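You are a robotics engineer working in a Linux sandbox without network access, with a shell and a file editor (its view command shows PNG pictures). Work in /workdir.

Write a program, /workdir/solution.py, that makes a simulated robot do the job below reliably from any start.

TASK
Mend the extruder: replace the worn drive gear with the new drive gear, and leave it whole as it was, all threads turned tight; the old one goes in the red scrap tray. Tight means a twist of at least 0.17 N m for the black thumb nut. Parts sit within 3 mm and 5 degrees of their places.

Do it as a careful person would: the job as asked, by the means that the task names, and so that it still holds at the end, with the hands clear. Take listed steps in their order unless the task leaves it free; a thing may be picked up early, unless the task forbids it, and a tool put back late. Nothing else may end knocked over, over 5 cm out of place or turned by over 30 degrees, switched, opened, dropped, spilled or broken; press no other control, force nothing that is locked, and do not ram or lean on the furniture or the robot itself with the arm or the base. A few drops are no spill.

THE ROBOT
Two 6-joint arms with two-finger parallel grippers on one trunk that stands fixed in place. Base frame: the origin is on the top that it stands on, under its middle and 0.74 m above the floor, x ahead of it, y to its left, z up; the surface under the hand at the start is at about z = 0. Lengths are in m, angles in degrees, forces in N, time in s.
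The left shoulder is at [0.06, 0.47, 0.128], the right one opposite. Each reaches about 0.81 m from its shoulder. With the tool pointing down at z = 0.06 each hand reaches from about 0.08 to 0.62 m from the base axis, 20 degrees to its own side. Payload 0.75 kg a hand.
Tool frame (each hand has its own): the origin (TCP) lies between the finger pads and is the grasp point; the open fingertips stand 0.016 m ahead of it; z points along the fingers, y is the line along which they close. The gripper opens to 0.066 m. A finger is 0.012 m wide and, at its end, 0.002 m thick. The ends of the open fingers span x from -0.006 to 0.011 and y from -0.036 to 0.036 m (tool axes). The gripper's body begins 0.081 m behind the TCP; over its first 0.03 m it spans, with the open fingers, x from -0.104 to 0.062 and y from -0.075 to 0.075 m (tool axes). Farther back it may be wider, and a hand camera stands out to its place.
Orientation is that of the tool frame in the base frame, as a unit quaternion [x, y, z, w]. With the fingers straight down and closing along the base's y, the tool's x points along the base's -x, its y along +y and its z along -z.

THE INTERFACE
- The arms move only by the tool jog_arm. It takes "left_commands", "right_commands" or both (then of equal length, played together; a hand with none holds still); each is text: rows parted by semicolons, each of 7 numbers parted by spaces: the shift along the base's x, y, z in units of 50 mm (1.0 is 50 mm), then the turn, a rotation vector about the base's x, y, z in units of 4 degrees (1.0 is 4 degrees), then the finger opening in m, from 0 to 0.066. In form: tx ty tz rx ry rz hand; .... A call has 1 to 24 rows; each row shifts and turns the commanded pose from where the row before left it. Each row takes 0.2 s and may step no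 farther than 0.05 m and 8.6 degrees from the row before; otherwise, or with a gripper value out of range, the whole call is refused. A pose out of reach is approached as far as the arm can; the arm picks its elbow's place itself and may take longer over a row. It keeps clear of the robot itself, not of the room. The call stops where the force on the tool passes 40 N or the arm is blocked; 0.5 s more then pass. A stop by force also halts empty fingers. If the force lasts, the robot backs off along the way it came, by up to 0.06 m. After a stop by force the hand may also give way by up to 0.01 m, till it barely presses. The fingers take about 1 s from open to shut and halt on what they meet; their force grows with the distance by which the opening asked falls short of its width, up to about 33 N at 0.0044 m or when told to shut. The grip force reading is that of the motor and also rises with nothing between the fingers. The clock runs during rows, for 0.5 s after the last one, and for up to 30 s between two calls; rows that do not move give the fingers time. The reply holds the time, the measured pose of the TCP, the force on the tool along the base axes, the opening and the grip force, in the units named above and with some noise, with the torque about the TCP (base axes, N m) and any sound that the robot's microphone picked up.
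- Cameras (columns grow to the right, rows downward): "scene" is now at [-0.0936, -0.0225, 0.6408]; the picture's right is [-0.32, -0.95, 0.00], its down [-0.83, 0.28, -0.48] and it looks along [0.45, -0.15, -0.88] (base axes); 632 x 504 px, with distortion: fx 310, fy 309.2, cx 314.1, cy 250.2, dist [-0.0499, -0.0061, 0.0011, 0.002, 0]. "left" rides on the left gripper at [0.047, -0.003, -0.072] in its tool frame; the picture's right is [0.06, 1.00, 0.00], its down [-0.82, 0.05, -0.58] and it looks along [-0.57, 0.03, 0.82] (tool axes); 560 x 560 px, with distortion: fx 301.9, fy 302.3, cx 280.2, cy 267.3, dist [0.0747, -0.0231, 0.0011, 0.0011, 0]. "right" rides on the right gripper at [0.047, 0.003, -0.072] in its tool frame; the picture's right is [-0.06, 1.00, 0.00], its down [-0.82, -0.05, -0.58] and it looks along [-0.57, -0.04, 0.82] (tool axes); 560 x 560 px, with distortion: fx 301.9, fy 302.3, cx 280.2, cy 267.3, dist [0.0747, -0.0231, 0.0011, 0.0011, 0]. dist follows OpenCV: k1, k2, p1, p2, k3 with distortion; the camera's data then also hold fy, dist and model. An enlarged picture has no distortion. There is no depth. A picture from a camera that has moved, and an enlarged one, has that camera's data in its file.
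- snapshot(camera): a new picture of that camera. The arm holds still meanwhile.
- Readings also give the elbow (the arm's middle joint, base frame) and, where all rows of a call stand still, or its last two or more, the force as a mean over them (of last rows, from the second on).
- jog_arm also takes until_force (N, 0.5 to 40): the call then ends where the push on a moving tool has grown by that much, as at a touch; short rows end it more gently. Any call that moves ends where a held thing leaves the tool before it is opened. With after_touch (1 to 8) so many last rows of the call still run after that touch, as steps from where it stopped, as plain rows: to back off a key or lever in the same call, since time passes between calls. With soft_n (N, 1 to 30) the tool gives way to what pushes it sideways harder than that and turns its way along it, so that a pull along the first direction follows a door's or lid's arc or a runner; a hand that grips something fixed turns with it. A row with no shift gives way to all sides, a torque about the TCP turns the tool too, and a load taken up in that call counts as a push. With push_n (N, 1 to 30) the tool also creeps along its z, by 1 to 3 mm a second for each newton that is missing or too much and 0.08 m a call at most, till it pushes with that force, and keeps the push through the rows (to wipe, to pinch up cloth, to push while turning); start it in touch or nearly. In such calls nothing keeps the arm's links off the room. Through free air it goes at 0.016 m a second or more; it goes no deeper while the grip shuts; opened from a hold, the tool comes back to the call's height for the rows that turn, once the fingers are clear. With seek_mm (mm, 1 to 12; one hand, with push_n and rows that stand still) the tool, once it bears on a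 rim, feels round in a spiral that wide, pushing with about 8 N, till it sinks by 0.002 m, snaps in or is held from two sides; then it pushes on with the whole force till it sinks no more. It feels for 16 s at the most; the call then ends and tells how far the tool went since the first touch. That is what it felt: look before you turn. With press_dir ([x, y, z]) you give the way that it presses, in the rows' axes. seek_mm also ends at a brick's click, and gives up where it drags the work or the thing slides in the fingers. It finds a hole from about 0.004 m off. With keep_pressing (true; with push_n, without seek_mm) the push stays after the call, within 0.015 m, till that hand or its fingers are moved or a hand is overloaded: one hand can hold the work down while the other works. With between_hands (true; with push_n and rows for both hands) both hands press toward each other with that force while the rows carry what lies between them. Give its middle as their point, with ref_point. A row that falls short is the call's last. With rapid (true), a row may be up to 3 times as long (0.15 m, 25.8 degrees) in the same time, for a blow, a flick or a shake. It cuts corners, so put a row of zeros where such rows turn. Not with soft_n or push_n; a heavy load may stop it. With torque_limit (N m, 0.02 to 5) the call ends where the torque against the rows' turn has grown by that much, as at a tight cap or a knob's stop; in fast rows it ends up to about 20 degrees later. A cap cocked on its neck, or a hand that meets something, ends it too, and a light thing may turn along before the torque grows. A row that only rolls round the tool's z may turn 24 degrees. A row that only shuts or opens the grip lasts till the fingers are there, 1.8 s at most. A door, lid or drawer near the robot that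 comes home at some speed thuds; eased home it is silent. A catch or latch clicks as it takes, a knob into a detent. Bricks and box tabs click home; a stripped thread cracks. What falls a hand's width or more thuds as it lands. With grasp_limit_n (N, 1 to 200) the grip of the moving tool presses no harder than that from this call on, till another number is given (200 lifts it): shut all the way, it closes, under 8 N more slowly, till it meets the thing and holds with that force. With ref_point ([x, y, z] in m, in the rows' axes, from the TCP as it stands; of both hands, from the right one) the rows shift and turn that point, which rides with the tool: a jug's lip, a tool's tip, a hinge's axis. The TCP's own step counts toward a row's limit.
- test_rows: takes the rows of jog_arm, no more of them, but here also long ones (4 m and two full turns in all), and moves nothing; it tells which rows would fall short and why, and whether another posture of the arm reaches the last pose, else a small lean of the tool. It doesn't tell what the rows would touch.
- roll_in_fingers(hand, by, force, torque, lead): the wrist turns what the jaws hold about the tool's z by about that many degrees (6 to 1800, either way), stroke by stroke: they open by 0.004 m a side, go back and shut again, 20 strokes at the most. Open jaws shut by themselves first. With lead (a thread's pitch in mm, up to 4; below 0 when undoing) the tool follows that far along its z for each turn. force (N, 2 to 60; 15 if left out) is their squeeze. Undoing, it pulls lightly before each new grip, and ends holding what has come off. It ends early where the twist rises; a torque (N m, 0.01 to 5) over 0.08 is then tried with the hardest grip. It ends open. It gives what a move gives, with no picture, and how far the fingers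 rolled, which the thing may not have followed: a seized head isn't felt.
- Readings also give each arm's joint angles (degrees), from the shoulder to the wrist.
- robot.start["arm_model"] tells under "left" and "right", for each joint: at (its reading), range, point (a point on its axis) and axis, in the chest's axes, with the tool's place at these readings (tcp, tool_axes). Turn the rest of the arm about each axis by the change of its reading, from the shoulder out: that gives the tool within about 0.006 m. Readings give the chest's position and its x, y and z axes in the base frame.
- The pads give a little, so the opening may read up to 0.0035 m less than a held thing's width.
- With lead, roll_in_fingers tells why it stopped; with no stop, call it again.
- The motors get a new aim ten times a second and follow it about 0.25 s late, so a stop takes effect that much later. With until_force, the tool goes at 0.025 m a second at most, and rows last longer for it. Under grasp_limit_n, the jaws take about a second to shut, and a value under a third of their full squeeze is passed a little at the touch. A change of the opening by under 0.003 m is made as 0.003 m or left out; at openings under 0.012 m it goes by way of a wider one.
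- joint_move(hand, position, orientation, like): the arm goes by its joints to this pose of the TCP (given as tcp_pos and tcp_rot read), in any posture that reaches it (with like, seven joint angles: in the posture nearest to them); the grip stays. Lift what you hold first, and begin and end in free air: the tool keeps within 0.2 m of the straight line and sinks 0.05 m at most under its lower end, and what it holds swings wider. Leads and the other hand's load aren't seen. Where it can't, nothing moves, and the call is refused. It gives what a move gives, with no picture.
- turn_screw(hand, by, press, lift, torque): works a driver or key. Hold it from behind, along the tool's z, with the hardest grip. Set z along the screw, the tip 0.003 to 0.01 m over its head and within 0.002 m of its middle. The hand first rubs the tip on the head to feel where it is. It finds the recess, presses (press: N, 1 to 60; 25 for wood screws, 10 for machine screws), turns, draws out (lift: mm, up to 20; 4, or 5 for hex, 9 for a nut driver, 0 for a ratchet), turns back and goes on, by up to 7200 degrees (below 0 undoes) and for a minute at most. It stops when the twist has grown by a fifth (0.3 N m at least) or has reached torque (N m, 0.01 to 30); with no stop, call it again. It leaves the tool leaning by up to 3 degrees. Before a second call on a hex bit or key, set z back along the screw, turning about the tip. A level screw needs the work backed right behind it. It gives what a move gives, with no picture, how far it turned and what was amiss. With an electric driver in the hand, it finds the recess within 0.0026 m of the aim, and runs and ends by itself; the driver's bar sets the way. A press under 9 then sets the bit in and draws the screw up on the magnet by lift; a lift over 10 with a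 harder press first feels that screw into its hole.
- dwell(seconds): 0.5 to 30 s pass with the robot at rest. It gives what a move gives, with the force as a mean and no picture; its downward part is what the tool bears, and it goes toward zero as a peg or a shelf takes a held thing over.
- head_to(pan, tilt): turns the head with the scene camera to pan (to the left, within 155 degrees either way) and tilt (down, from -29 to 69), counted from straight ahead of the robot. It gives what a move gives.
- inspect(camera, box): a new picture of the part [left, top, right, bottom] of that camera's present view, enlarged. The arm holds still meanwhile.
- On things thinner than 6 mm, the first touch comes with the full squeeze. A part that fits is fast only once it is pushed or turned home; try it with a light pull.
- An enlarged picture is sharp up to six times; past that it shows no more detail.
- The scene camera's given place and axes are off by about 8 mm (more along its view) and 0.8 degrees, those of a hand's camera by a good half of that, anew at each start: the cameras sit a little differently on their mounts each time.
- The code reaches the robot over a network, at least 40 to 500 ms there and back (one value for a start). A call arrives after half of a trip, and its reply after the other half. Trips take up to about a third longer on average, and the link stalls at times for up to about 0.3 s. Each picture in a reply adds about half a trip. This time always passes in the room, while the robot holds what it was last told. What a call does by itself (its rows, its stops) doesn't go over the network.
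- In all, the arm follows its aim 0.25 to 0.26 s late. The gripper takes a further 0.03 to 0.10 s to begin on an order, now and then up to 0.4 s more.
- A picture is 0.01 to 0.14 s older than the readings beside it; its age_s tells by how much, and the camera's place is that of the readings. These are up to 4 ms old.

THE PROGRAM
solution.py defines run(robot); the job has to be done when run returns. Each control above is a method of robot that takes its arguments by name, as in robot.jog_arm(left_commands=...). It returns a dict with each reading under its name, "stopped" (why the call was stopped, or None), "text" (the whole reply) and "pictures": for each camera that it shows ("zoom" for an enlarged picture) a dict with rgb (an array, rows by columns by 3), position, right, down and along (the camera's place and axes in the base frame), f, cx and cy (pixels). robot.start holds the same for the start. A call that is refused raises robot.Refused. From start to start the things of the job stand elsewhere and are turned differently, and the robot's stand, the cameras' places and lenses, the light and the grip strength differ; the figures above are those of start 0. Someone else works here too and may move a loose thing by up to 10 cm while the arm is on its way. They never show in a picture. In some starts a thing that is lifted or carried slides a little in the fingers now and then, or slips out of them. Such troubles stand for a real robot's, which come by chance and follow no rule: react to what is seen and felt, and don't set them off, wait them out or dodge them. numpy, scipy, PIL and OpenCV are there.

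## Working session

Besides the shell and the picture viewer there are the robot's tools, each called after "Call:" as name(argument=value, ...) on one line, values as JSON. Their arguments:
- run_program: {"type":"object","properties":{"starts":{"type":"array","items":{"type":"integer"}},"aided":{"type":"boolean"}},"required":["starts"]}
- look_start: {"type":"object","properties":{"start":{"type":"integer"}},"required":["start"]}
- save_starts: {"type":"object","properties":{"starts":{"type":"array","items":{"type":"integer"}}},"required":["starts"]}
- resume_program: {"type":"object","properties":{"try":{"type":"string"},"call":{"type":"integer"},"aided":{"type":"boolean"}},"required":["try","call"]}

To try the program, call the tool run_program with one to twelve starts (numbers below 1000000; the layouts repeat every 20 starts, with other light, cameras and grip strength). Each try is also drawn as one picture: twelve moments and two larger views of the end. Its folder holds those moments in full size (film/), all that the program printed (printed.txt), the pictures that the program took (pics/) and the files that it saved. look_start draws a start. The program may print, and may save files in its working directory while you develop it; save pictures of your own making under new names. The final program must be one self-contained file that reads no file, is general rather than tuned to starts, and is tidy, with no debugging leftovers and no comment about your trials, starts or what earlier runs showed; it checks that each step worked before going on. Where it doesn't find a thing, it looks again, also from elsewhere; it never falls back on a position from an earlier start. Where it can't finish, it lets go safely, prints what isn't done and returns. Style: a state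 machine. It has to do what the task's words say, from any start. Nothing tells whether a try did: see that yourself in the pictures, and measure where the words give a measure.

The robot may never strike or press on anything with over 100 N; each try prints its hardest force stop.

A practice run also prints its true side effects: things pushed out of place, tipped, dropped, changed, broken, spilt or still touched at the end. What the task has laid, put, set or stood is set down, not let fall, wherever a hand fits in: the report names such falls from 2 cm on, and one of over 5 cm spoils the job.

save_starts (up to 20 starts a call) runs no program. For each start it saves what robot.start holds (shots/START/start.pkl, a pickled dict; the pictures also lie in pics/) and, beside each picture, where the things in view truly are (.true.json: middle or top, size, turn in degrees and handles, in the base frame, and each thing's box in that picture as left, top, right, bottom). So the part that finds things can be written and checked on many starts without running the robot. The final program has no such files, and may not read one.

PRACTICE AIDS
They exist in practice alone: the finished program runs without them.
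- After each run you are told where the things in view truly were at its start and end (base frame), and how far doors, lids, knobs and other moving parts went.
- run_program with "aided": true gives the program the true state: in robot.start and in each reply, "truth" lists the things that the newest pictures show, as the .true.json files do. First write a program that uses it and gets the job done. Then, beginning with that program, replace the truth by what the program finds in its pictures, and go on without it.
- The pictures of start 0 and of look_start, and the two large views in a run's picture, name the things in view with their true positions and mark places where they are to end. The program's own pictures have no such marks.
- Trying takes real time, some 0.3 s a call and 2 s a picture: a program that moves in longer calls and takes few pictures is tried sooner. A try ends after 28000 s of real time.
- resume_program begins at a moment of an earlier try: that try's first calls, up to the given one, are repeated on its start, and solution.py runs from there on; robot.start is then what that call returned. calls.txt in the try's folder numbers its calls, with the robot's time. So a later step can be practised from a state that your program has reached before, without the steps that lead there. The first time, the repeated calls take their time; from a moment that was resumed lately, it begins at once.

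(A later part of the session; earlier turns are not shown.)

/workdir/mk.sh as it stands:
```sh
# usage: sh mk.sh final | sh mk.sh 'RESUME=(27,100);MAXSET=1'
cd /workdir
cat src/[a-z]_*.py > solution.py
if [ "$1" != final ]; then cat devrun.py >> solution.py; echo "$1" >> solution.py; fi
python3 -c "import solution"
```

```bash
cd /workdir && sed -n 1,440p src/e_job.py
```

```text
# ------------------------------------------------------------------ the job

WHOLE = [NEW_GEAR, COVER, NUT]
TRAVEL = 145         # height of the tool between places
POLE = np.array([[0, 0, z] for z in np.arange(0, 0.6, 0.02)])
BOARD = np.array([[0.14 * u, y, 0.265 * u] for u in np.linspace(0, 1, 11) for y in np.linspace(-0.21, 0.21, 15)])
CORE = np.array([[x, 0, z] for x in (-0.02, 0, 0.02) for z in (0.045, 0.076)])
ROOM = 32            # from the gripper to the leaflet, the axis of the head's pole and the extruder's core
SNUG, TIGHT = 0.28, 0.37     # twist readings (N m), the wrist's friction included: the least, and the one to aim at
THREAD_PITCH, THREAD_LENGTH = 1.0, 6.2
NUT_OPENING = 36
LEDGES = {2: np.inf, 12: 90, 58: 40, 74: 40, 90: 40}    # heights where a part may lie, so far from the extruder's middle
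SLIPS = sorted(product((0, 12, -12, 25, -25), (0, -5, -10, 5)), key=lambda slip: abs(slip[0]) + abs(slip[1]))
MAX_SETBACKS, MAX_STEPS, MAX_STROKES = 16, 150, 60


def in_reach(T):
    return -0.2 < T[0, 3] < 0.55 and abs(T[1, 3]) < 0.5


class Job:
    """The state machine. Each state is a method; what is known of the things decides the next one."""

    def __init__(self, robot):
        self.robot = robot
        self.left, self.right = self.arms = Arm(robot, "left"), Arm(robot, "right")
        self.random = np.random.default_rng(0)
        self.scene, self.scene_shift, self.obstacles = None, np.zeros(3), POLE
        self.extruder = self.leaflet = None
        self.anchor = None                       # the extruder's pose before the nut is turned
        self.trays = {}                          # their poses
        self.stack = [WORN_GEAR, COVER, NUT]     # what is on the extruder, from below
        self.rise = 0                            # height of the top one over its seat
        self.places = {}                         # poses of the parts that lie about
        self.lost = {}                           # last known poses of the parts that are missing
        self.holder = self.held = self.in_hand = None
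        self.setbacks = 0
        self.upset = self.ready = self.surveyed = self.scrapped = self.tight = self.checked = False

    # ---- the machine

    def next_part(self):
        """The loose part that is due: one that lies on the extruder, the worn gear for the tray, then what the stack lacks."""
        for part, T in self.places.items():
            if part.foot(T)[2] > 0.04:
                return part
        if self.stack != WHOLE[:len(self.stack)] or self.stack == WHOLE or self.rise > 2:
            return None
        return WHOLE[len(self.stack)] if self.scrapped else WORN_GEAR

    def next_state(self):
        if self.upset:
            return self.regroup
        if not self.surveyed:
            return self.survey
        if self.held is WORN_GEAR:
            return self.scrap
        if self.held:
            return self.fit if self.ready and self.held is self.next_part() else self.park
        if self.lost:
            return self.search
        if self.next_part():
            return self.pick_up
        if self.stack != WHOLE:
            return self.unscrew if self.stack[-1] is NUT else self.take_off
        if not self.tight:
            return self.tighten
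        return None if self.checked else self.check

    def run(self):
        for _ in range(MAX_STEPS):
            state = self.next_state()
            if state is None:
                print("the extruder is mended")
                return
            self.enter(state)
            if self.setbacks >= MAX_SETBACKS:
                break
        self.give_up()

    def enter(self, state):
        print(state.__name__)
        try:
            state()
        except (Setback, self.robot.Refused) as setback:
            print(f"  {setback}")
            self.setbacks += 1
            self.upset = True

    def give_up(self):
        self.enter(self.regroup)
        if self.held:
            self.enter(self.park)
        self.enter(self.withdraw)
        undone = [f"the {part.name} is not fitted" for part in WHOLE if part not in self.stack or WORN_GEAR in self.stack]
        undone += ["the worn gear is not in the scrap tray"] * (not self.scrapped)
        undone += ["the nut is not tight"] * (not self.tight)
        print("not done:", ", ".join(undone) or "the last check")

    # ---- states

    def withdraw(self):
        for arm in self.arms:
            self.rest(arm)

    def survey(self):
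        """Draw the arms back and find the things with the scene camera; after a setback, from another angle."""
        self.withdraw()
        pan, nod = self.random.uniform(-1, 1, 2) * min(self.setbacks, 3) * [5, 2]
        self.robot.head_to(pan=pan, tilt=62 + nod)
        self.scene = self.scene_view()
        self.find_extruder()
        self.find_leaflet()
        for tray in (SCRAP_TRAY, PARTS_TRAY):
            if not self.find_tray(self.scene, tray, 25) and tray not in self.trays:
                raise Setback(f"the {tray.colour.__name__} tray is not in sight")
        if WORN_GEAR in self.stack:
            self.places[NEW_GEAR] = raised(self.trays[PARTS_TRAY], PARTS_TRAY.floor)
        self.surveyed = True

    def unscrew(self):
        arm = self.nearer_arm(NUT)
        self.approach_nut(arm)
        undone = self.rise
        for _ in range(MAX_STROKES):
            first, last = self.stroke(arm)
            if undone > THREAD_LENGTH + 0.3 and self.rise > THREAD_LENGTH - 1.4:
                in_hand = self.grip_nut(arm, last, PAD)
                if self.comes_along(arm, in_hand):
                    self.hold(arm, NUT, in_hand)
                    self.draw_off()
                    return
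            self.grip_nut(arm, first)
            undone += self.turn_nut(arm, last - first, press=0)[0]
        raise Setback("the nut does not come off")

    def take_off(self):
        part = self.stack[-1]
        arm = self.right if part is WORN_GEAR else self.nearer_arm(part)
        self.overlook(arm)
        seat = self.extruder @ raised(part.seat, self.rise)
        cost, goal = cheapest((cost + tilt(turned(y=180) @ T) / 6, T) for group in part.grasps(seat, 0.4 * part.hole)
                              for cost, T in [self.easiest(arm, part, group)])
        if not np.isfinite(cost):
            raise Setback(f"the {arm.side} arm does not reach the {part.name}")
        goal = inv(self.extruder) @ goal
        arm.opening = (part.width + 18) * MM
        self.travel(arm, raised(self.extruder @ goal, 45))
        self.see_extruder(arm)
        arm.descend(self.extruder @ goal)
        self.shut_on(arm, part, self.extruder @ raised(part.seat, self.rise))
        self.draw_off()

    def park(self):
        self.put_down(self.free_spots())

    def scrap(self):
        arm = self.holder
        self.see_scrap_tray(arm)
        self.put_down([(0, raised(self.trays[SCRAP_TRAY], SCRAP_TRAY.floor)[:3, 3])])
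        self.see_scrap_tray(arm)

    def pick_up(self):
        """Take up the part that is due. If it has moved, note where it is now and begin anew."""
        part = self.next_part()
        arm, goal = self.plan_pick(part)
        self.make_way(arm)
        arm.opening = (part.width + 18) * MM
        self.travel(arm, raised(goal, 45))
        goal = self.see_part(arm, part, goal, 35)
        if goal is not None:
            arm.descend(goal, 0.9)
            goal = self.see_part(arm, part, goal, 0)
        if goal is not None:
            spot = part.foot(self.places[part])
            arm.settle(goal, 0.9)
            self.shut_on(arm, part, self.places[part])
            arm.go(raised(arm.pose, 20), step=8)
            self.ready = self.see_held()
            if not self.ready:
                self.set_down(part.stood(arm.pose @ self.in_hand, spot) @ arm.pose)

    def fit(self):
        """Put the held part on its post, after a look past it at the extruder. If the grip does not allow it, park it."""
        arm, part = self.holder, self.held
        cost, goal = self.seating(arm, part, self.in_hand)
        self.ready = np.isfinite(cost)
        if self.ready:
            asides = [at(*self.extruder[:2, 1] * side, part.entry + 25) @ goal for side in (-40, 40)]
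            self.travel(arm, min(asides, key=lambda T: self.cost(arm, T)))
            self.review_grip()
        if self.ready:
            self.see_extruder(arm, 8)
            self.engage()
        if self.ready:
            self.lower()
            self.leave_on_post()

    def tighten(self):
        arm = self.nearer_arm(NUT)
        self.approach_nut(arm)
        for _ in range(MAX_STROKES):
            first, last = self.stroke(arm)
            self.grip_nut(arm, last)
            press, pace = 4.5 if self.rise > 4 else 0, 22 if self.rise > 2 else 8
            resisted = self.turn_nut(arm, first - last, press, pace=pace, torque_limit=0.15)[1]
            if resisted and self.rise > 3:       # the thread has not started straight
                self.grip_nut(arm, first)
                self.turn_nut(arm, last - first, press=0)
            elif resisted and self.twist_home(arm, first, last):
                self.tight = True
                return
        raise Setback("the nut does not get tight")

    def check(self):
        view = self.overlook(self.nearer_arm(NUT))
        for part in (COVER, NUT):
            height = self.height_on_post(view, part)
            if height is None or height > 2:
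                raise Setback(f"the {part.name} is not seated")
        self.withdraw()
        self.checked = True

    def regroup(self):
        """After a setback: leave a part that is on a post there, and free the fingers of the nut."""
        self.upset = self.ready = self.surveyed = False
        for arm in self.arms:
            if arm is not self.holder:
                self.release_nut(arm)
        if self.held:
            self.holder.push(self.holder.pose)
            miss = self.off_seat()
            if self.holder.empty:
                self.lose(self.held, self.holder.pose @ self.in_hand)
            elif norm(miss[:2]) < 5 and miss[2] < self.held.entry - 2:
                self.lower()
                self.leave_on_post()

    def search(self):
        """Find a missing part: on its post, wherever the scene camera shows its colour, or round where it last was."""
        part, last = next(iter(self.lost.items()))
        if last[2, 3] > 0.02 and self.found_on_post(part):
            return
        here = part.middle(last) * [1, 1, 0]
        suspects = self.suspects(self.scene, part, here)
        ring = [here + 0.13 * turn([0, 0, yaw])[0] for yaw in self.random.uniform(0, 90) + np.arange(0, 360, 90)]
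        spots, visited = [*suspects[:1], here, *suspects[1:], *ring, *[T[:3, 3] for T in self.trays.values()]], []
        best, sure = (None, 0), 0.52 if part.tooth else 0.7
        while spots and best[1] < sure:
            spot = spots.pop(0)
            if all(apart(spot, other) > 40 for other in visited) and (arm := self.hover(spot)):
                visited.append(spot)
                view = arm.look()
                for tray in self.trays:
                    self.find_tray(view, tray, 7)
                for suspect in self.suspects(view, part, here):
                    if best[1] < sure:
                        best = likeliest([best, self.identify(arm.look(suspect, 60 if part.tooth else 110), part, suspect)])
                if best[1] > 0.3:
                    spots.insert(0, part.middle(best[0]))
        if best[1] < sure - 0.12:
            raise Setback(f"the {part.name} is not to be found")
        self.note(part, part.aligned(best[0], last))

    # ---- what is where

    def note(self, part, T):
        self.places[part] = T @ turned(z=rolled(T)) if part.tooth and part.attitude(T) == 1 else T
        self.lost.pop(part, None)
        if part is WORN_GEAR:
            self.scrapped = np.abs(apply(inv(self.trays[SCRAP_TRAY]), part.middle(T))).max() < 48 * MM

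    def hold(self, arm, part, in_hand):
        self.holder, self.held, self.in_hand = arm, part, in_hand
        self.ready = False
        self.places.pop(part, None)
        if part in self.stack:
            self.stack.remove(part)
            self.rise = 0

    def lose(self, part, T):
        print(f"  the {part.name} is missing")
        self.lost[part], self.surveyed = T, False
        self.places.pop(part, None)
        if part is self.held:
            self.holder.opening = (part.width + 18) * MM
            self.holder = self.held = None

    # ---- finding things

    def scene_view(self, box=None):
        reply = self.robot.inspect(camera="scene", box=box) if box else self.robot.snapshot(camera="scene")
        view = View(reply["pictures"]["zoom" if box else "scene"])
        view.pose[:3, 3] += self.scene_shift
        return view

    def assembly(self, without=()):
        return joined((BODY, at()), *[(part.shape, raised(part.seat, self.rise * (part is self.stack[-1])))
                                      for part in self.stack if part not in without])

    def find_extruder(self):
        known = self.extruder
        patches = [T[:3, 3] for T, sides in self.scene.patches(red, 0.075) if in_reach(T) and 20 < sides[0] < 105]
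        for centre in sorted(patches, key=lambda centre: centre[0] if known is None else apart(centre, known)):
            x, y = np.clip(self.scene.project(centre + [0, 0, 0.075]), [75, 60], self.scene.size - [75, 60]).astype(int).tolist()
            search = Search(self.scene_view([x - 75, y - 60, x + 75, y + 60]), self.assembly(),
                            upright(centre, 0), MIDDLE[:3, 3], (30, 30, 10, 1, 1, 300))
            yaws = heading(known) + np.arange(-80, 81, 5) if self.calibrated else range(0, 360, 5)
            T, score = search.scan([search.swung(search.guess, z=yaw) for yaw in yaws], 45, 10)
            if score > 0.48:
                T = upright(self.scene.at_height(self.scene.project(T[:3, 3]), 0), heading(T))
                if not self.calibrated or norm(gap(known, T) / [15, 15, 15, 6, 6, 6]) > 1:
                    self.extruder = T
                return
        if not self.lost:        # a missing part may be what hides it
            raise Setback("the extruder is not in sight")

    def find_leaflet(self):
        """Search the table beyond the extruder for the leaflet, so as to keep clear of it."""
        guess = upright(self.extruder[:3, 3] * [1, 0, 0] + [0.18, 0, 0], 0)
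        search = Search(self.scene, LEAFLET, guess, np.zeros(3), (150, 150, 6, 1, 1, 20))
        starts = [guess @ at(x, y) @ turned(z=yaw) for x in range(-120, 121, 60) for y in range(-200, 201, 100)
                  for yaw in range(-24, 25, 4)]
        T, score = search.scan(starts, 60, 10)
        if score > 0.45:
            self.leaflet, self.obstacles = T, np.r_[POLE, apply(T, BOARD)]

    def find_tray(self, view, tray, tolerance):
        """Note the tray's pose if the view shows a square of its colour and, within the tolerance (mm), of its size."""
        miss, T = cheapest((np.abs(sides - tray.side).max(), T) for T, sides in view.patches(tray.colour, 0.72 * tray.height * MM)
                           if in_reach(T) and apart(T, self.extruder) > 80)
        if miss < tolerance:
            self.trays[tray] = T
        return miss < tolerance

    def see_scrap_tray(self, arm):
        """Look at the red tray from above until it is seen in the same place twice."""
        for _ in range(4):
            before = self.trays[SCRAP_TRAY]
            self.travel(arm, self.viewpoint(arm, before[:3, 3], 165))
            if not self.find_tray(arm.look(), SCRAP_TRAY, 28):
                raise Setback("the red tray is not where it was")
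            if apart(before, self.trays[SCRAP_TRAY]) < 10:
                break
        if WORN_GEAR in self.places:
            self.note(WORN_GEAR, self.places[WORN_GEAR])

    def suspects(self, view, part, near):
        """The likeliest places for a missing part among those where the view shows its colour."""
        known = [(other.shape, T) for other, T in self.places.items()] + [(LEAFLET, self.leaflet)] * (self.leaflet is not None)
        merits = []
        for spot, strength in view.spots(part.colour, part.width, known):
            on_extruder = self.assembly().hides(apply(inv(self.extruder), view.eye), apply(inv(self.extruder), [spot]))[0]
            merits.append((strength / (1 + on_extruder) / (1 + (apart(spot, near) / 200) ** 2), spot))
        return [spot for _, spot in sorted(merits, key=lambda found: -found[0])[:4]]

    def identify(self, view, part, spot):
        """The best fit of the part in line with the spot, in any attitude, on the table or on a ledge of the extruder."""
        search = Search(view, part.shape, at(), part.middle(at()), (4, 4, 4, 6, 6, 8), self.standing(part))

        def tried(starts, reach, count):
            shifted = [(T, merit * self.credit(search, part, T)) for start in starts for T, merit in search.shifts(start, reach, 2)]
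            fits = [search.fit_anew(T) for T, _ in ranked(shifted)[:count]]
            fits += [search.fit_anew(other) for T, _ in ranked(fits)[:2] for other in part.lookalikes(T)]
            return [(T, score * self.credit(search, part, T)) for T, score in fits]

        def jostled(T):
            nearer = unit(view.eye - part.middle(T)) * self.random.normal() * 5
            return at(*nearer) @ search.swung(T, *self.random.normal(size=3) * 9)

        feet = [view.at_height(view.project(spot), (ledge + 8) * MM) - [0, 0, 8 * MM] for ledge in LEDGES]
        feet = [foot for foot, reach in zip(feet, LEDGES.values()) if apart(foot, self.extruder) < reach]
        fits = ranked(tried([part.stood(R, foot) @ R for foot in feet for R in part.attitudes()], 18, 16))
        for _ in range(8):
            if fits and 0.25 < fits[0][1] < part.good:
                fits = ranked(fits + tried([jostled(T) for T, _ in fits[:3] for _ in range(8)], 4, 8))
        return likeliest(fits)

    def credit(self, search, part, T):
        """From 0 to 1: how far to trust a fit of the part, by its colour and by whether anything could bear it there."""
        foot = part.foot(T)[2] / MM
        astray = max(-5 - foot, foot - (95 if apart(T, self.extruder) < 60 else 15), 0) / 8
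        plain = part is COVER and abs(unit(search.view.eye - part.middle(T)) @ T[:3, 2]) < 0.6     # no hole shows
        if plain and SCRAP_TRAY.shape.clearance(apply(inv(self.trays[SCRAP_TRAY]), [part.middle(T)]))[0] < 15:
            return 0
        return search.credit(T, part.colour, 1 if plain else 0.2) / (1 + astray ** 2)

    def standing(self, part):
        """Shapes and poses of all that is on the table but the part."""
        things = [(self.assembly([part]), self.extruder), *[(tray.shape, T) for tray, T in self.trays.items()]]
        return things + [(other.shape, T) for other, T in self.places.items() if other is not part]

    def see_extruder(self, arm, doubt=3, without=(), point=None):
        """Look at the extruder from where the hand is, and note its pose. Parts to do without only hide it."""
        view = arm.look(apply(self.extruder, MIDDLE[:3, 3]) if point is None else point, 150)
        blockers = [(part.shape, self.extruder @ raised(part.seat, self.rise)) for part in {*without, *self.lost}]
        blockers += [(part.shape, T) for part, T in self.places.items()]
        if self.holder is arm:
            blockers.append((self.held.shape, arm.pose @ self.in_hand))
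        swing = min(doubt / 2, 1 + doubt / 6)
        search = Search(view, self.assembly(without), self.extruder, MIDDLE[:3, 3],
                        (doubt, doubt, doubt, swing, swing, 1.5 * swing), blockers)
        T, score = search.locate(12 + 2 * doubt, rounds=8 if doubt > 1 else 0)
        if score < 0.5:
            raise Setback("the extruder is not where it was")
        self.extruder = T
        return view

    @property
    def calibrated(self):
        return any(arm.calibrated for arm in self.arms)

    def make_way(self, arm):
        """Draw the other arm back. The first time that this one is to work, calibrate it on the extruder."""
        self.rest(self.left if arm is self.right else self.right)
        if not arm.calibrated:
            self.calibrate(arm)

    def overlook(self, arm, without=()):
        """Bring an empty hand over the extruder and look at it."""
        self.make_way(arm)
        self.travel(arm, self.viewpoint(arm, apply(self.extruder, [0, 0, 0.09]), 55))
        return self.see_extruder(arm, 8, without or [NUT] * (NUT in self.stack))

    def calibrate(self, arm):
        before, sightings, doubt = self.extruder, [], 5 if self.calibrated else 10
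        arm.opening, arm.calibration = 0.04, np.zeros(12)
        for distance, roll, lean in ((90, 0, 0), (60, 120, 20), (55, 0, 25), (60, -120, 5)):
            self.travel(arm, self.viewpoint(arm, apply(self.extruder, [0, 0, 0.09]), distance, roll, lean))
            view = self.see_extruder(arm, (20, 10, 8, 8)[len(sightings)])
            sightings.append((arm.q, inv(view.pose) @ self.extruder))
            self.extruder, misfit = arm.calibrate(sightings, before, doubt)
        shift = (self.extruder - before)[:3, 3]
        if misfit > 2.5 or (norm(shift) > 0.025 and not self.setbacks):
            raise Setback("the views of the extruder do not agree")
        self.extruder, misfit = arm.calibrate(sightings, before, doubt, arm.sight_fingers())
        if misfit > 2.5:
            self.extruder, _ = arm.calibrate(sightings, before, doubt)
        if not self.calibrated:
            self.scene_shift = shift
```

```bash
cd /workdir && sed -n 441,880p src/e_job.py
```

```text
            for T in (self.scene.pose, *self.trays.values(), *self.places.values()):
                T[:3, 3] += shift
            self.find_leaflet()
        arm.calibrated = True

    def find_part(self, view, part, guess, doubt, reach=0):
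        """The part's pose and the score of the fit, trying each phase of its teeth."""
        search = Search(view, part.shape, guess, np.array([0, 0, part.height * MM]), doubt)
        starts = [search.swung(guess, z=part.tooth * k / 4) for k in ((-2, -1, 0, 1) if part.tooth else (0,))]
        best = likeliest(search.fit(T, (7, 5, 3.5, 2.5, 2, 1.5, 1.5)) for T in starts)
        if reach and best[1] < 0.7:
            if not part.tooth:
                starts = [search.swung(guess, z=yaw) for yaw in np.arange(-2 * doubt[5], 2 * doubt[5] + 1, 4)]
            best = likeliest([best, search.scan(starts, reach, 8)])
        other = likeliest(search.fit_anew(T) for T in part.lookalikes(best[0]))
        return other if other[1] > max(best[1] + 0.05, part.good) else best

    def see_part(self, arm, part, goal, reach):
        """Look at a part that lies about. Returns the goal for the tool, corrected; none if the part has moved."""
        before = self.places[part]
        level = np.abs(before[2, :3]) < 0.7
        doubt = (*np.where(level, 12 if reach else 2, 2), *np.where(level & [1, 1, not part.tooth], 1.2, 8))
        view = arm.look(part.middle(before), 100 if part.tooth and not reach else 150)
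        T, score = self.find_part(view, part, before, doubt, reach)
        if part is COVER and tilt(T) > 20:
            score *= self.credit(Search(view, part.shape, T, part.middle(at()), doubt), part, T)
        if score < part.good - 0.05:
            T, score = likeliest([(T, score), self.identify(view, part, part.middle(before))])
        if score < part.good - (0.17 if part.tooth else 0.1):
            self.lose(part, before)
            return None
        T = part.aligned(T, before)
        self.note(part, T)
        return T @ inv(before) @ goal if apart(T, before) < 8 and norm(gap(T, before)[3:]) < 15 else None

    def height_on_post(self, view, part, near=0, spread=2):
        """How high (mm) the part sits over its seat, or None if it is not on its post."""
        seat = self.extruder @ part.seat
        fits = [self.find_part(view, part, raised(seat, z), (0.3, 0.3, 3, 0.5, 0.5, 8 if part.tooth else 0.5))
                for z in np.arange(max(near - spread, 0), near + spread + 0.1, 2)]
        T, score = likeliest(fits)
        miss = (inv(seat) @ T)[:3, 3] / MM
        return max(miss[2], 0) if score > (0.35 if part.tooth else 0.48) and norm(miss[:2]) < 2 else None

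    def found_on_post(self, part):
        """Look whether the part sits on its post. If so it joins the stack, unless it is upside down."""
        view = self.overlook(self.nearer_arm(part), [part])
        if part.tooth:
            inverted = self.extruder @ part.seat @ at(z=part.height) @ turned(y=180)
            if self.find_part(view, part, inverted, (0.3, 0.3, 0.5, 0.5, 0.5, 8))[1] > 0.36:
                self.note(part, inverted)
                return True
        height = self.height_on_post(view, part, part.entry / 2, part.entry / 2)
        if height is not None:
            self.stack.append(part)
            self.rise = height
            self.lost.pop(part)
        return height is not None

    # ---- moving about

    def nearer_arm(self, part):
        return min(self.arms, key=lambda arm: norm((self.extruder @ part.seat)[:3, 3] - arm.base))

    def room(self, T):
        """The distance (mm) from the gripper's body at T to the nearest obstacle or the table."""
        points = self.obstacles if self.extruder is None else np.r_[self.obstacles, apply(self.extruder, CORE)]
        local = apply(inv(T), points) / MM
        lowest = T[2, 3] / MM + np.minimum(T[2, :3] * GRIPPER_LOW, T[2, :3] * GRIPPER_HIGH).sum()
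        return min(norm(np.maximum(np.maximum(GRIPPER_LOW - local, local - GRIPPER_HIGH), 0), axis=1).min(), lowest + 8)

    def cost(self, arm, T):
        """How badly T suits the arm, as a place to work at and to lift from."""
        crowding = max(ROOM + 8 - self.room(T), 0) / 4
        return arm.strain(T) + arm.strain(self.aloft(T)) / 3 + crowding ** 2

    @staticmethod
    def aloft(T):
        return raised(T, max(TRAVEL - T[2, 3] / MM, 0))

    def viewpoint(self, arm, point, distance, roll=0, lean=0):
        """A pose that points the tool at a point from so far (mm), leaning outwards or rolled as much as it needs."""
        x, y, _ = point - arm.base
        outward = upright(point, np.degrees(np.arctan2(y, x)))
        options = [(outward @ turned(y=180 - more) @ turned(z=roll + other) @ at(z=-distance), (more - lean) / 8 + abs(other) / 10)
                   for more in range(lean, 61, 5) for other in (0, -45, 45, -90, 90)]
        return min(options, key=lambda option: self.cost(arm, option[0]) + option[1])[0]

    def hover(self, spot):
        """Bring the nearer hand high over the spot and return its arm, unless it cannot get there."""
        arm = min(self.arms, key=lambda arm: norm(spot - arm.base))
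        T = self.aloft(self.viewpoint(arm, np.array([max(spot[0], 0.05), spot[1], 0]), 155))
        if self.cost(arm, T) > 20 or not self.way(arm, T):
            return None
        self.make_way(arm)
        self.travel(arm, T)
        return arm

    def way(self, arm, T):
        """Stops from over the hand to over T: straight across, or by a detour where the hand turns. None if all are tight."""
        up, over = self.aloft(arm.pose), self.aloft(T)
        enough = min(ROOM, self.room(up) - 3, self.room(over) - 3)
        spots = [(x, np.copysign(y, arm.base[1]), max(up[2, 3], over[2, 3])) for x, y in ((0.2, 0.15), (0.24, 0.34))]
        ways = [[over]] + [[pose(up[:3, :3], spot), pose(over[:3, :3], spot), over] for spot in spots]

        def tightest(stops):
            return min(enough, *(self.room(arm.forward(q + arm.calibration[:6])[0]) for q in arm.route([up, *stops])))

        best = max(ways, key=tightest)
        return best if tightest(best) >= min(enough, 15) else None

    def travel(self, arm, T):
        """Up, across and down to T."""
        up, across = self.aloft(arm.pose), self.way(arm, T)
        if across is None:
            raise Setback(f"the {arm.side} arm has no clear way")
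        if up[2, 3] - arm.pose[2, 3] > 4 * MM:
            arm.go(up, step=15)
        arm.anchor()
        arm.go(*across, T, step=30)

    def rest(self, arm):
        T = pose(turn([0, 180, 0]), [0.28, np.copysign(0.34, arm.base[1]), 0.2])
        if norm(gap(arm.pose, T)[:3]) > 50:
            self.travel(arm, T)

    # ---- handling parts

    def easiest(self, arm, part, poses):
        """The cost and the pose, among these, at which the arm is most at ease and the open fingers most free."""
        things = [(shape, T, 0) for shape, T in self.standing(part) if apart(T, poses[0]) < 170]
        things += [(LEAFLET, self.leaflet, 6)] * (self.leaflet is not None)
        fingers = finger_points(part.width + 16)

        def cost(P):
            total = self.cost(arm, P) + abs(arm.roll(P) - arm.roll()) / 200
            for shape, T, margin in things if np.isfinite(total) else ():
                points = apply(P, fingers)
                free = shape.clearance(apply(inv(T), np.r_[points, points + [0, 0, 0.02]])).min() - margin
                total += (max(9 - free, 0) / 5) ** 2 + (max(2 - free, 0) / 0.7) ** 2
            return total

        return cheapest((cost(P), P) for P in poses)

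    def seating(self, arm, part, in_hand):
        """The cost and the tool's pose for bringing the part to its seat as it lies in the hand."""
        if part.slant(in_hand, 0) > 62:
            return np.inf, None
        yaws = range(0, 360, 15) if part.tooth else (0,)
        return self.easiest(arm, part, [self.extruder @ part.seat @ turned(z=yaw) @ inv(in_hand) for yaw in yaws])

    def plan_pick(self, part):
        """The arm and the tool's pose that suit the part best, both where it lies and for what comes next."""
        options, T = [], self.places[part]
        for arm in self.arms:
            for group in part.grasps(T, 0.9 * part.hole):
                cost, goal = self.easiest(arm, part, group)
                if np.isfinite(cost):
                    in_hand = inv(goal) @ T
                    later = part.slant(in_hand, part.lean) / 6
                    if part is not WORN_GEAR:
                        later = min(later + self.seating(arm, part, in_hand)[0], 35 + part.best_rest(in_hand)[0])
                    options.append((cost + later + tilt(turned(y=180) @ goal) / 100, (arm, goal)))
        if not options:
            raise Setback(f"no arm reaches the {part.name}")
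        return cheapest(options)[1]

    def shut_on(self, arm, part, T):
        arm.set_fingers(0)
        in_hand = inv(arm.pose) @ T
        if abs(arm.width - part.span(in_hand)) > 3:
            arm.set_fingers(part.width + 18)
            raise Setback(f"the fingers missed the {part.name}")
        in_hand[1, 3] -= part.middle(in_hand)[1]
        self.hold(arm, part, in_hand)

    def let_go(self):
        """Open the fingers and lift them clear. The part counts as missing until it has been seen."""
        arm, part = self.holder, self.held
        arm.set_fingers(round(arm.width) + 14)
        self.lost[part] = arm.pose @ self.in_hand
        self.holder = self.held = None
        arm.go(raised(arm.pose, 25), step=8)

    def see_held(self, view=None):
        """Measure how the part lies in the fingers, where it may have slid or swung. Is it still well held?"""
        arm, part = self.holder, self.held
        if arm.empty:
            raise Setback(f"the {part.name} slipped out of the fingers")
        guess, pads = arm.pose @ part.squared(self.in_hand), arm.pose @ at(PAD, 0, TIPS - 4)
        view = view or arm.look(guess[:3, 3], 100 if part.tooth else 190)
        best, doubt = (guess, 0), (1.5, 1.5, 2, 2.5, 5, 8 if part.tooth else 1)
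        for swing, slide in SLIPS:
            start = raised(pads @ turned(y=swing) @ inv(pads) @ guess, slide)
            best = likeliest([best, self.find_part(view, part, start, doubt, 10)])
            if best[1] > part.good:
                break
        for _ in range(4):
            starts = [best[0] @ at(z=part.height) @ turned(y=swing) @ at(z=-part.height) for swing in (0, -6, 6)]
            better = likeliest(self.find_part(view, part, start, doubt) for start in starts)
            if better[1] < best[1] + 0.018:
                break
            best = better
        if best[1] < part.good - 0.15:
            return False
        self.in_hand = inv(arm.pose) @ best[0]
        return -1 < (inv(best[0]) @ pads)[2, 3] / MM < part.height + 1

    def review_grip(self, view=None):
        self.ready = self.see_held(view) and np.isfinite(self.easiest(self.holder, self.held, [self.over_seat(0)])[0])
        return self.ready

    def draw_off(self):
        """Lift the held part straight up until it is clear of the posts; the extruder has to stay down."""
        arm, part = self.holder, self.held
        start, standing, stalls = arm.pose, self.extruder, 0
        while (left := part.entry + 8 - self.off_seat()[2]) > 3:
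            height = gap(start, arm.pose)[2]
            stopped = arm.push(raised(start, height + min(left + 3, 10) + 2 * stalls), step=5)
            stalls += gap(start, arm.pose)[2] < height + 2
            if stopped or stalls > 3:
                raise Setback(f"the {part.name} does not lift off")
        self.see_held()
        self.see_extruder(arm, 3)
        if gap(standing, self.extruder)[2] > 6:
            arm.push(start, step=5)
            self.extruder = standing
            raise Setback(f"the {part.name} takes the extruder along")

    def free_spots(self):
        """Bare places on the table, each with a penalty for being crowded or awkward to reach."""
        taken = [(self.extruder, 160), *[(T, 120) for T in self.trays.values()], *[(T, 85) for T in self.places.values()]]
        tall = self.obstacles[self.obstacles[:, 2] > 0.05]
        around = np.array([[x, y, 0] for x in np.linspace(-0.05, 0.05, 9) for y in np.linspace(-0.05, 0.05, 9)])

        def cost(spot):
            pixels = np.clip(self.scene.project(spot + around), 0, self.scene.size - 1).astype(int)
            colours = self.scene.balanced[pixels[:, 1], pixels[:, 0]]
            odd = (colours.max(axis=1) > 1.3 * colours.min(axis=1)) | (abs(np.log(colours[:, 1] / np.median(colours[:, 1]))) > 0.4)
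            crowding = sum(max(radius - apart(spot, T), 0) for T, radius in taken) * MM
            free = norm((tall - spot)[:, :2], axis=1).min()
            crowding += max(0.16 - free, 0) + max(0.22 - free, 0) / 10
            reaches = [norm((spot - arm.base)[:2]) for arm in (self.holder, self.nearer_arm(self.held))]
            awkward = max(0.28 - min(reaches), max(reaches) - 0.48, 0)
            return 20 * odd.mean() + 100 * crowding + 30 * awkward + norm(spot - self.extruder[:3, 3])

        spots = []
        for spot in sorted((np.array([x, y, 0]) for x in np.arange(0.04, 0.42, 0.02) for y in np.arange(-0.36, 0.37, 0.02)), key=cost):
            if len(spots) < 30 and all(apart(spot, other) > 35 for other in spots):
                spots.append(spot)
        return [(cost(spot), spot) for spot in spots]

    def put_down(self, spots):
        """Set the held part down, as upright as the grip allows, on the best of the spots."""
        arm, part = self.holder, self.held
        lean = part.best_rest(self.in_hand)[1]
        tipping = 35 if part is COVER and part.span(self.in_hand) < part.width else 0     # from its edge it then drops flat

        def resting(spot, yaw):
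            R = turned(z=yaw) @ turned(x=tipping) @ turned(y=180 - lean)
            return part.stood(R @ self.in_hand, spot) @ R

        def cost(spot, yaw):
            P = resting(spot, yaw)
            T, total = P @ self.in_hand, self.cost(arm, P) + abs(arm.roll(P) - arm.roll()) / 200
            if part.attitude(T) == 1 and part in (NUT, NEW_GEAR):    # an arm has to get at its top to right it
                righting = upright(part.middle(T), np.degrees(np.arctan2(-T[1, 2], -T[0, 2]))) @ turned(y=140) @ at(z=-12)
                total += min(40, *[self.cost(other, righting) for other in self.arms])
            return total

        _, place = cheapest((penalty + cost(spot, yaw), (spot, yaw)) for penalty, spot in spots for yaw in range(0, 360, 15))
        self.travel(arm, raised(resting(*place), 22))
        self.see_held()
        lean = np.clip(part.best_rest(self.in_hand)[1], lean - 15, lean + 15)
        self.set_down(resting(*place))

    def set_down(self, goal):
        """Lower the tool towards the goal until the part bears on something, let go, and see that it stays there."""
        arm, part = self.holder, self.held
        arm.go(raised(goal, 6), step=8)
        for _ in range(8):
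            height = gap(goal, arm.pose)[2]
            stopped = arm.push(raised(goal, height - 2.5))
            if stopped or (height < 6 and height - gap(goal, arm.pose)[2] < 1):
                break
        self.let_go()
        self.note(part, self.lost[part])
        self.see_part(arm, part, goal, 10)

    def over_seat(self, height, shift=(0, 0), swivel=0):
        """The tool's pose that holds the part so high over its seat, shifted (mm) or turned about its post."""
        part = self.held
        seat = self.extruder @ part.seat
        if part.tooth:
            swivel = heading(inv(seat) @ self.holder.pose @ self.in_hand)
        return at(*shift, height) @ seat @ at(part.hole) @ turned(z=swivel) @ at(-part.hole) @ inv(self.in_hand)

    def off_seat(self):
        """The shift (mm) and turn of the held part's hole from its seat."""
        hole = self.in_hand @ at(self.held.hole)
        return gap(self.over_seat(0) @ hole, self.holder.pose @ hole)

    def engage(self):
        """Feel for the post with light touches round the place where the camera puts it, as long as the grip is good."""
        arm, part = self.holder, self.held
        outward = unit((self.extruder[:3, 3] - arm.base)[:2])
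        for touch in range(16):
            if touch % 4 == 0:
                arm.go(self.over_seat(part.entry + 14), self.over_seat(part.entry + 6), step=8)
                view = self.see_extruder(arm, 0.8, point=(arm.pose @ self.in_hand)[:3, 3])
                if not self.review_grip(view if part.tooth else None):
                    return
            spread = min(0.12 * touch, 1.0)
            shift = self.random.normal(size=2) * spread
            arm.settle(self.over_seat(part.entry + 2.5, shift), 0.35, 2, 5)
            stalls = 0
            while stalls < 3 and (height := min(self.off_seat()[2], part.entry + 1)) > part.entry - 4.2:
                rubs = [0] if stalls == 0 else np.array([1, -1, 0]) * (0.5 * stalls + 0.5 * spread)
                stopped = arm.push(*[self.over_seat(height - 4, shift + rub * outward) for rub in rubs], step=1.5)
                stalls += 3 if stopped else height - self.off_seat()[2] < 0.8
            if not self.review_grip() or self.off_seat()[2] < part.entry - 3.2:
                return
            arm.go(raised(arm.pose, part.entry + 5 - self.off_seat()[2]), step=8)
        raise Setback(f"the {part.name} does not go on its post")

    def lower(self):
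        """Slide the engaged part down as far as it goes, wiggling it where it catches."""
        arm, part = self.holder, self.held
        floor = 7 if part is NUT else 0
        shift, stalls = np.clip(self.off_seat()[:2], -1, 1) / 2, 0
        for _ in range(40):
            height = self.off_seat()[2]
            if height < floor + min(1.8 * stalls, 3.6) or stalls > (3 if part.tooth else 12) or arm.empty:
                return
            if stalls % 4 == 2:
                self.see_held()
            wiggle = self.random.normal(size=(2, 3)) * min(0.4 * stalls, 1.5)
            arm.push(*[self.over_seat(max(height - 5, floor - 2.5), shift + w[:2] / 2, w[2]) for w in wiggle], step=2.5)
            stalls = stalls + 1 if height - self.off_seat()[2] < 0.8 else 0

    def leave_on_post(self):
        part = self.held
        self.let_go()
        if not self.found_on_post(part):
            raise Setback(f"the {part.name} is not on its post")

    # ---- turning the nut

    def at_nut(self, yaw, offset=0.5):
        """The tool's pose for turning the nut, whose axis lies at this offset along the tool's x."""
        nut = raised(self.extruder @ NUT.seat, self.rise)
        return nut @ turned(z=yaw - heading(nut)) @ at(z=NUT.waist - 4 + TIPS) @ turned(y=180) @ at(-offset)

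    def stroke(self, arm):
        """The ends of the longest run of headings that the wrist and the obstacles allow, in anticlockwise order."""
        yaws = np.arange(-150, 151, 7.5) - arm.roll(self.at_nut(0))
        rooms = np.array([self.room(self.at_nut(yaw)) for yaw in yaws])
        for margin in (ROOM, ROOM - 3, ROOM - 6):
            clear = rooms >= min(margin, np.percentile(rooms, 65))
            runs = np.split(np.arange(len(yaws)), np.flatnonzero(np.diff(clear)) + 1)
            first, last = yaws[max((run for run in runs if clear[run[0]]), key=len)[[0, -1]]]
            if last - first >= 150:
                break
        return first, last

    def approach_nut(self, arm):
        self.rise = self.height_on_post(self.overlook(arm), NUT, 4, 4)
        if self.rise is None:
            self.rise = 0
            raise Setback("the nut is not on its stud")
        arm.opening = NUT_OPENING * MM
        self.travel(arm, raised(self.at_nut(np.mean(self.stroke(arm))), 28))
        self.see_extruder(arm, 3, [NUT])
        self.anchor = self.extruder
        arm.descend(self.at_nut(np.mean(self.stroke(arm))), 2)

    @staticmethod
    def release_nut(arm):
        if not arm.opening:
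            arm.push(arm.pose, hold=1)
            arm.set_fingers(NUT_OPENING)

    def grip_nut(self, arm, yaw, offset=0.5):
        """Swing the open fingers round to the heading and shut them on the nut. Returns its pose in the hand."""
        self.release_nut(arm)
        if (low := gap(arm.pose, self.at_nut(yaw))[2]) > 2.5:
            arm.go(raised(arm.pose, low))
        if arm.spin(arm.roll(self.at_nut(yaw)) - arm.roll()):
            raise Setback("the hand cannot swing round the nut")
        height = self.height_on_post(self.see_extruder(arm, 3, [NUT]), NUT, self.rise, 0)
        self.rise = self.rise if height is None else height
        arm.settle(self.at_nut(yaw, offset))
        arm.set_fingers(0)
        if abs(arm.width - NUT.width) > 3:
            raise Setback("the fingers missed the nut")
        in_hand = inv(arm.pose) @ raised(self.extruder @ NUT.seat, self.rise)
        in_hand[1, 3] = 0
        return in_hand

    def turn_nut(self, arm, angle, press, **options):
        """Bear down by press (mm) and turn the gripped nut anticlockwise, steering against any creep of the extruder.

        Returns how far the nut should have risen, and any stop.
        """
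        creep = gap(self.anchor @ NUT.seat, self.extruder @ NUT.seat)[:2]
        back = -creep * np.clip(0.6 * (norm(creep) - 1.5), 0, 4) / (norm(creep) + 1e-6)
        arm.push(at(*back, -press) @ arm.pose, hold=1)
        roll = arm.roll()
        stopped = arm.spin(angle, **options)
        rise = (arm.roll() - roll) / 360 * THREAD_PITCH
        self.rise = max(self.rise + rise, 0)
        return rise, stopped

    def comes_along(self, arm, in_hand):
        """Pull lightly: does the gripped nut rise from the extruder? If not, go back down."""
        start = arm.pose
        if not arm.push(raised(start, 7)) and arm.width > NUT.width - 3:
            self.see_extruder(arm, 3, [NUT])
            if gap(self.extruder @ NUT.seat, arm.pose @ in_hand)[2] > self.rise + 2.2:
                return True
        arm.push(start)
        return False

    def twist_home(self, arm, first, last):
        """Turn the seated nut on in small steps until the twist shows that it is tight."""
        self.grip_nut(arm, min(last, (first + last) / 2 + 55), 1.5)
        twists, steady = [0], np.zeros(1)
        for _ in np.arange(4, min(last - first, 110), 4):
            if steady[-1] > TIGHT or (steady[:-15] > SNUG).any() or arm.spin(-4, hold=1):
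                break
            twists.append(arm.twist)
            steady = np.convolve(twists, [0.5, 0.5], "valid")
        print(f"  twist on the nut: {steady.max():.2f} N m")
        self.release_nut(arm)
        return steady.max() > SNUG


def run(robot):
    Job(robot).run()
```

```bash
cd /workdir && sh mk.sh final && wc -l solution.py && (python3 -m pyflakes solution.py 2>&1 | head) ; awk 'length>130' solution.py | wc -l; awk 'length>120' solution.py | wc -l; grep -n "truth\|open(\|pickle\|import " solution.py; cat brief.sh; ls runs | tail -5
```

```text
1828 solution.py
python3.13: No module named pyflakes
4
26
9:from dataclasses import dataclass, replace
10:from functools import cached_property, reduce
11:from itertools import product
13:import cv2
14:import numpy as np
15:from numpy.linalg import inv, norm
16:from scipy.ndimage import median_filter
17:from scipy.spatial import ConvexHull
18:from scipy.spatial.transform import Rotation
for d in runs/$1_start*; do echo "#### $d  $(tail -1 $d/printed.txt)"; grep -E 'SETBACK|LOST|MOVED|STOP|Error' $d/log.txt | cut -c1-170; grep -E 'twist on|mended|not done' $d/printed.txt; done
051_start48
051_start49
051_start50
051_start51
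051_start52
```

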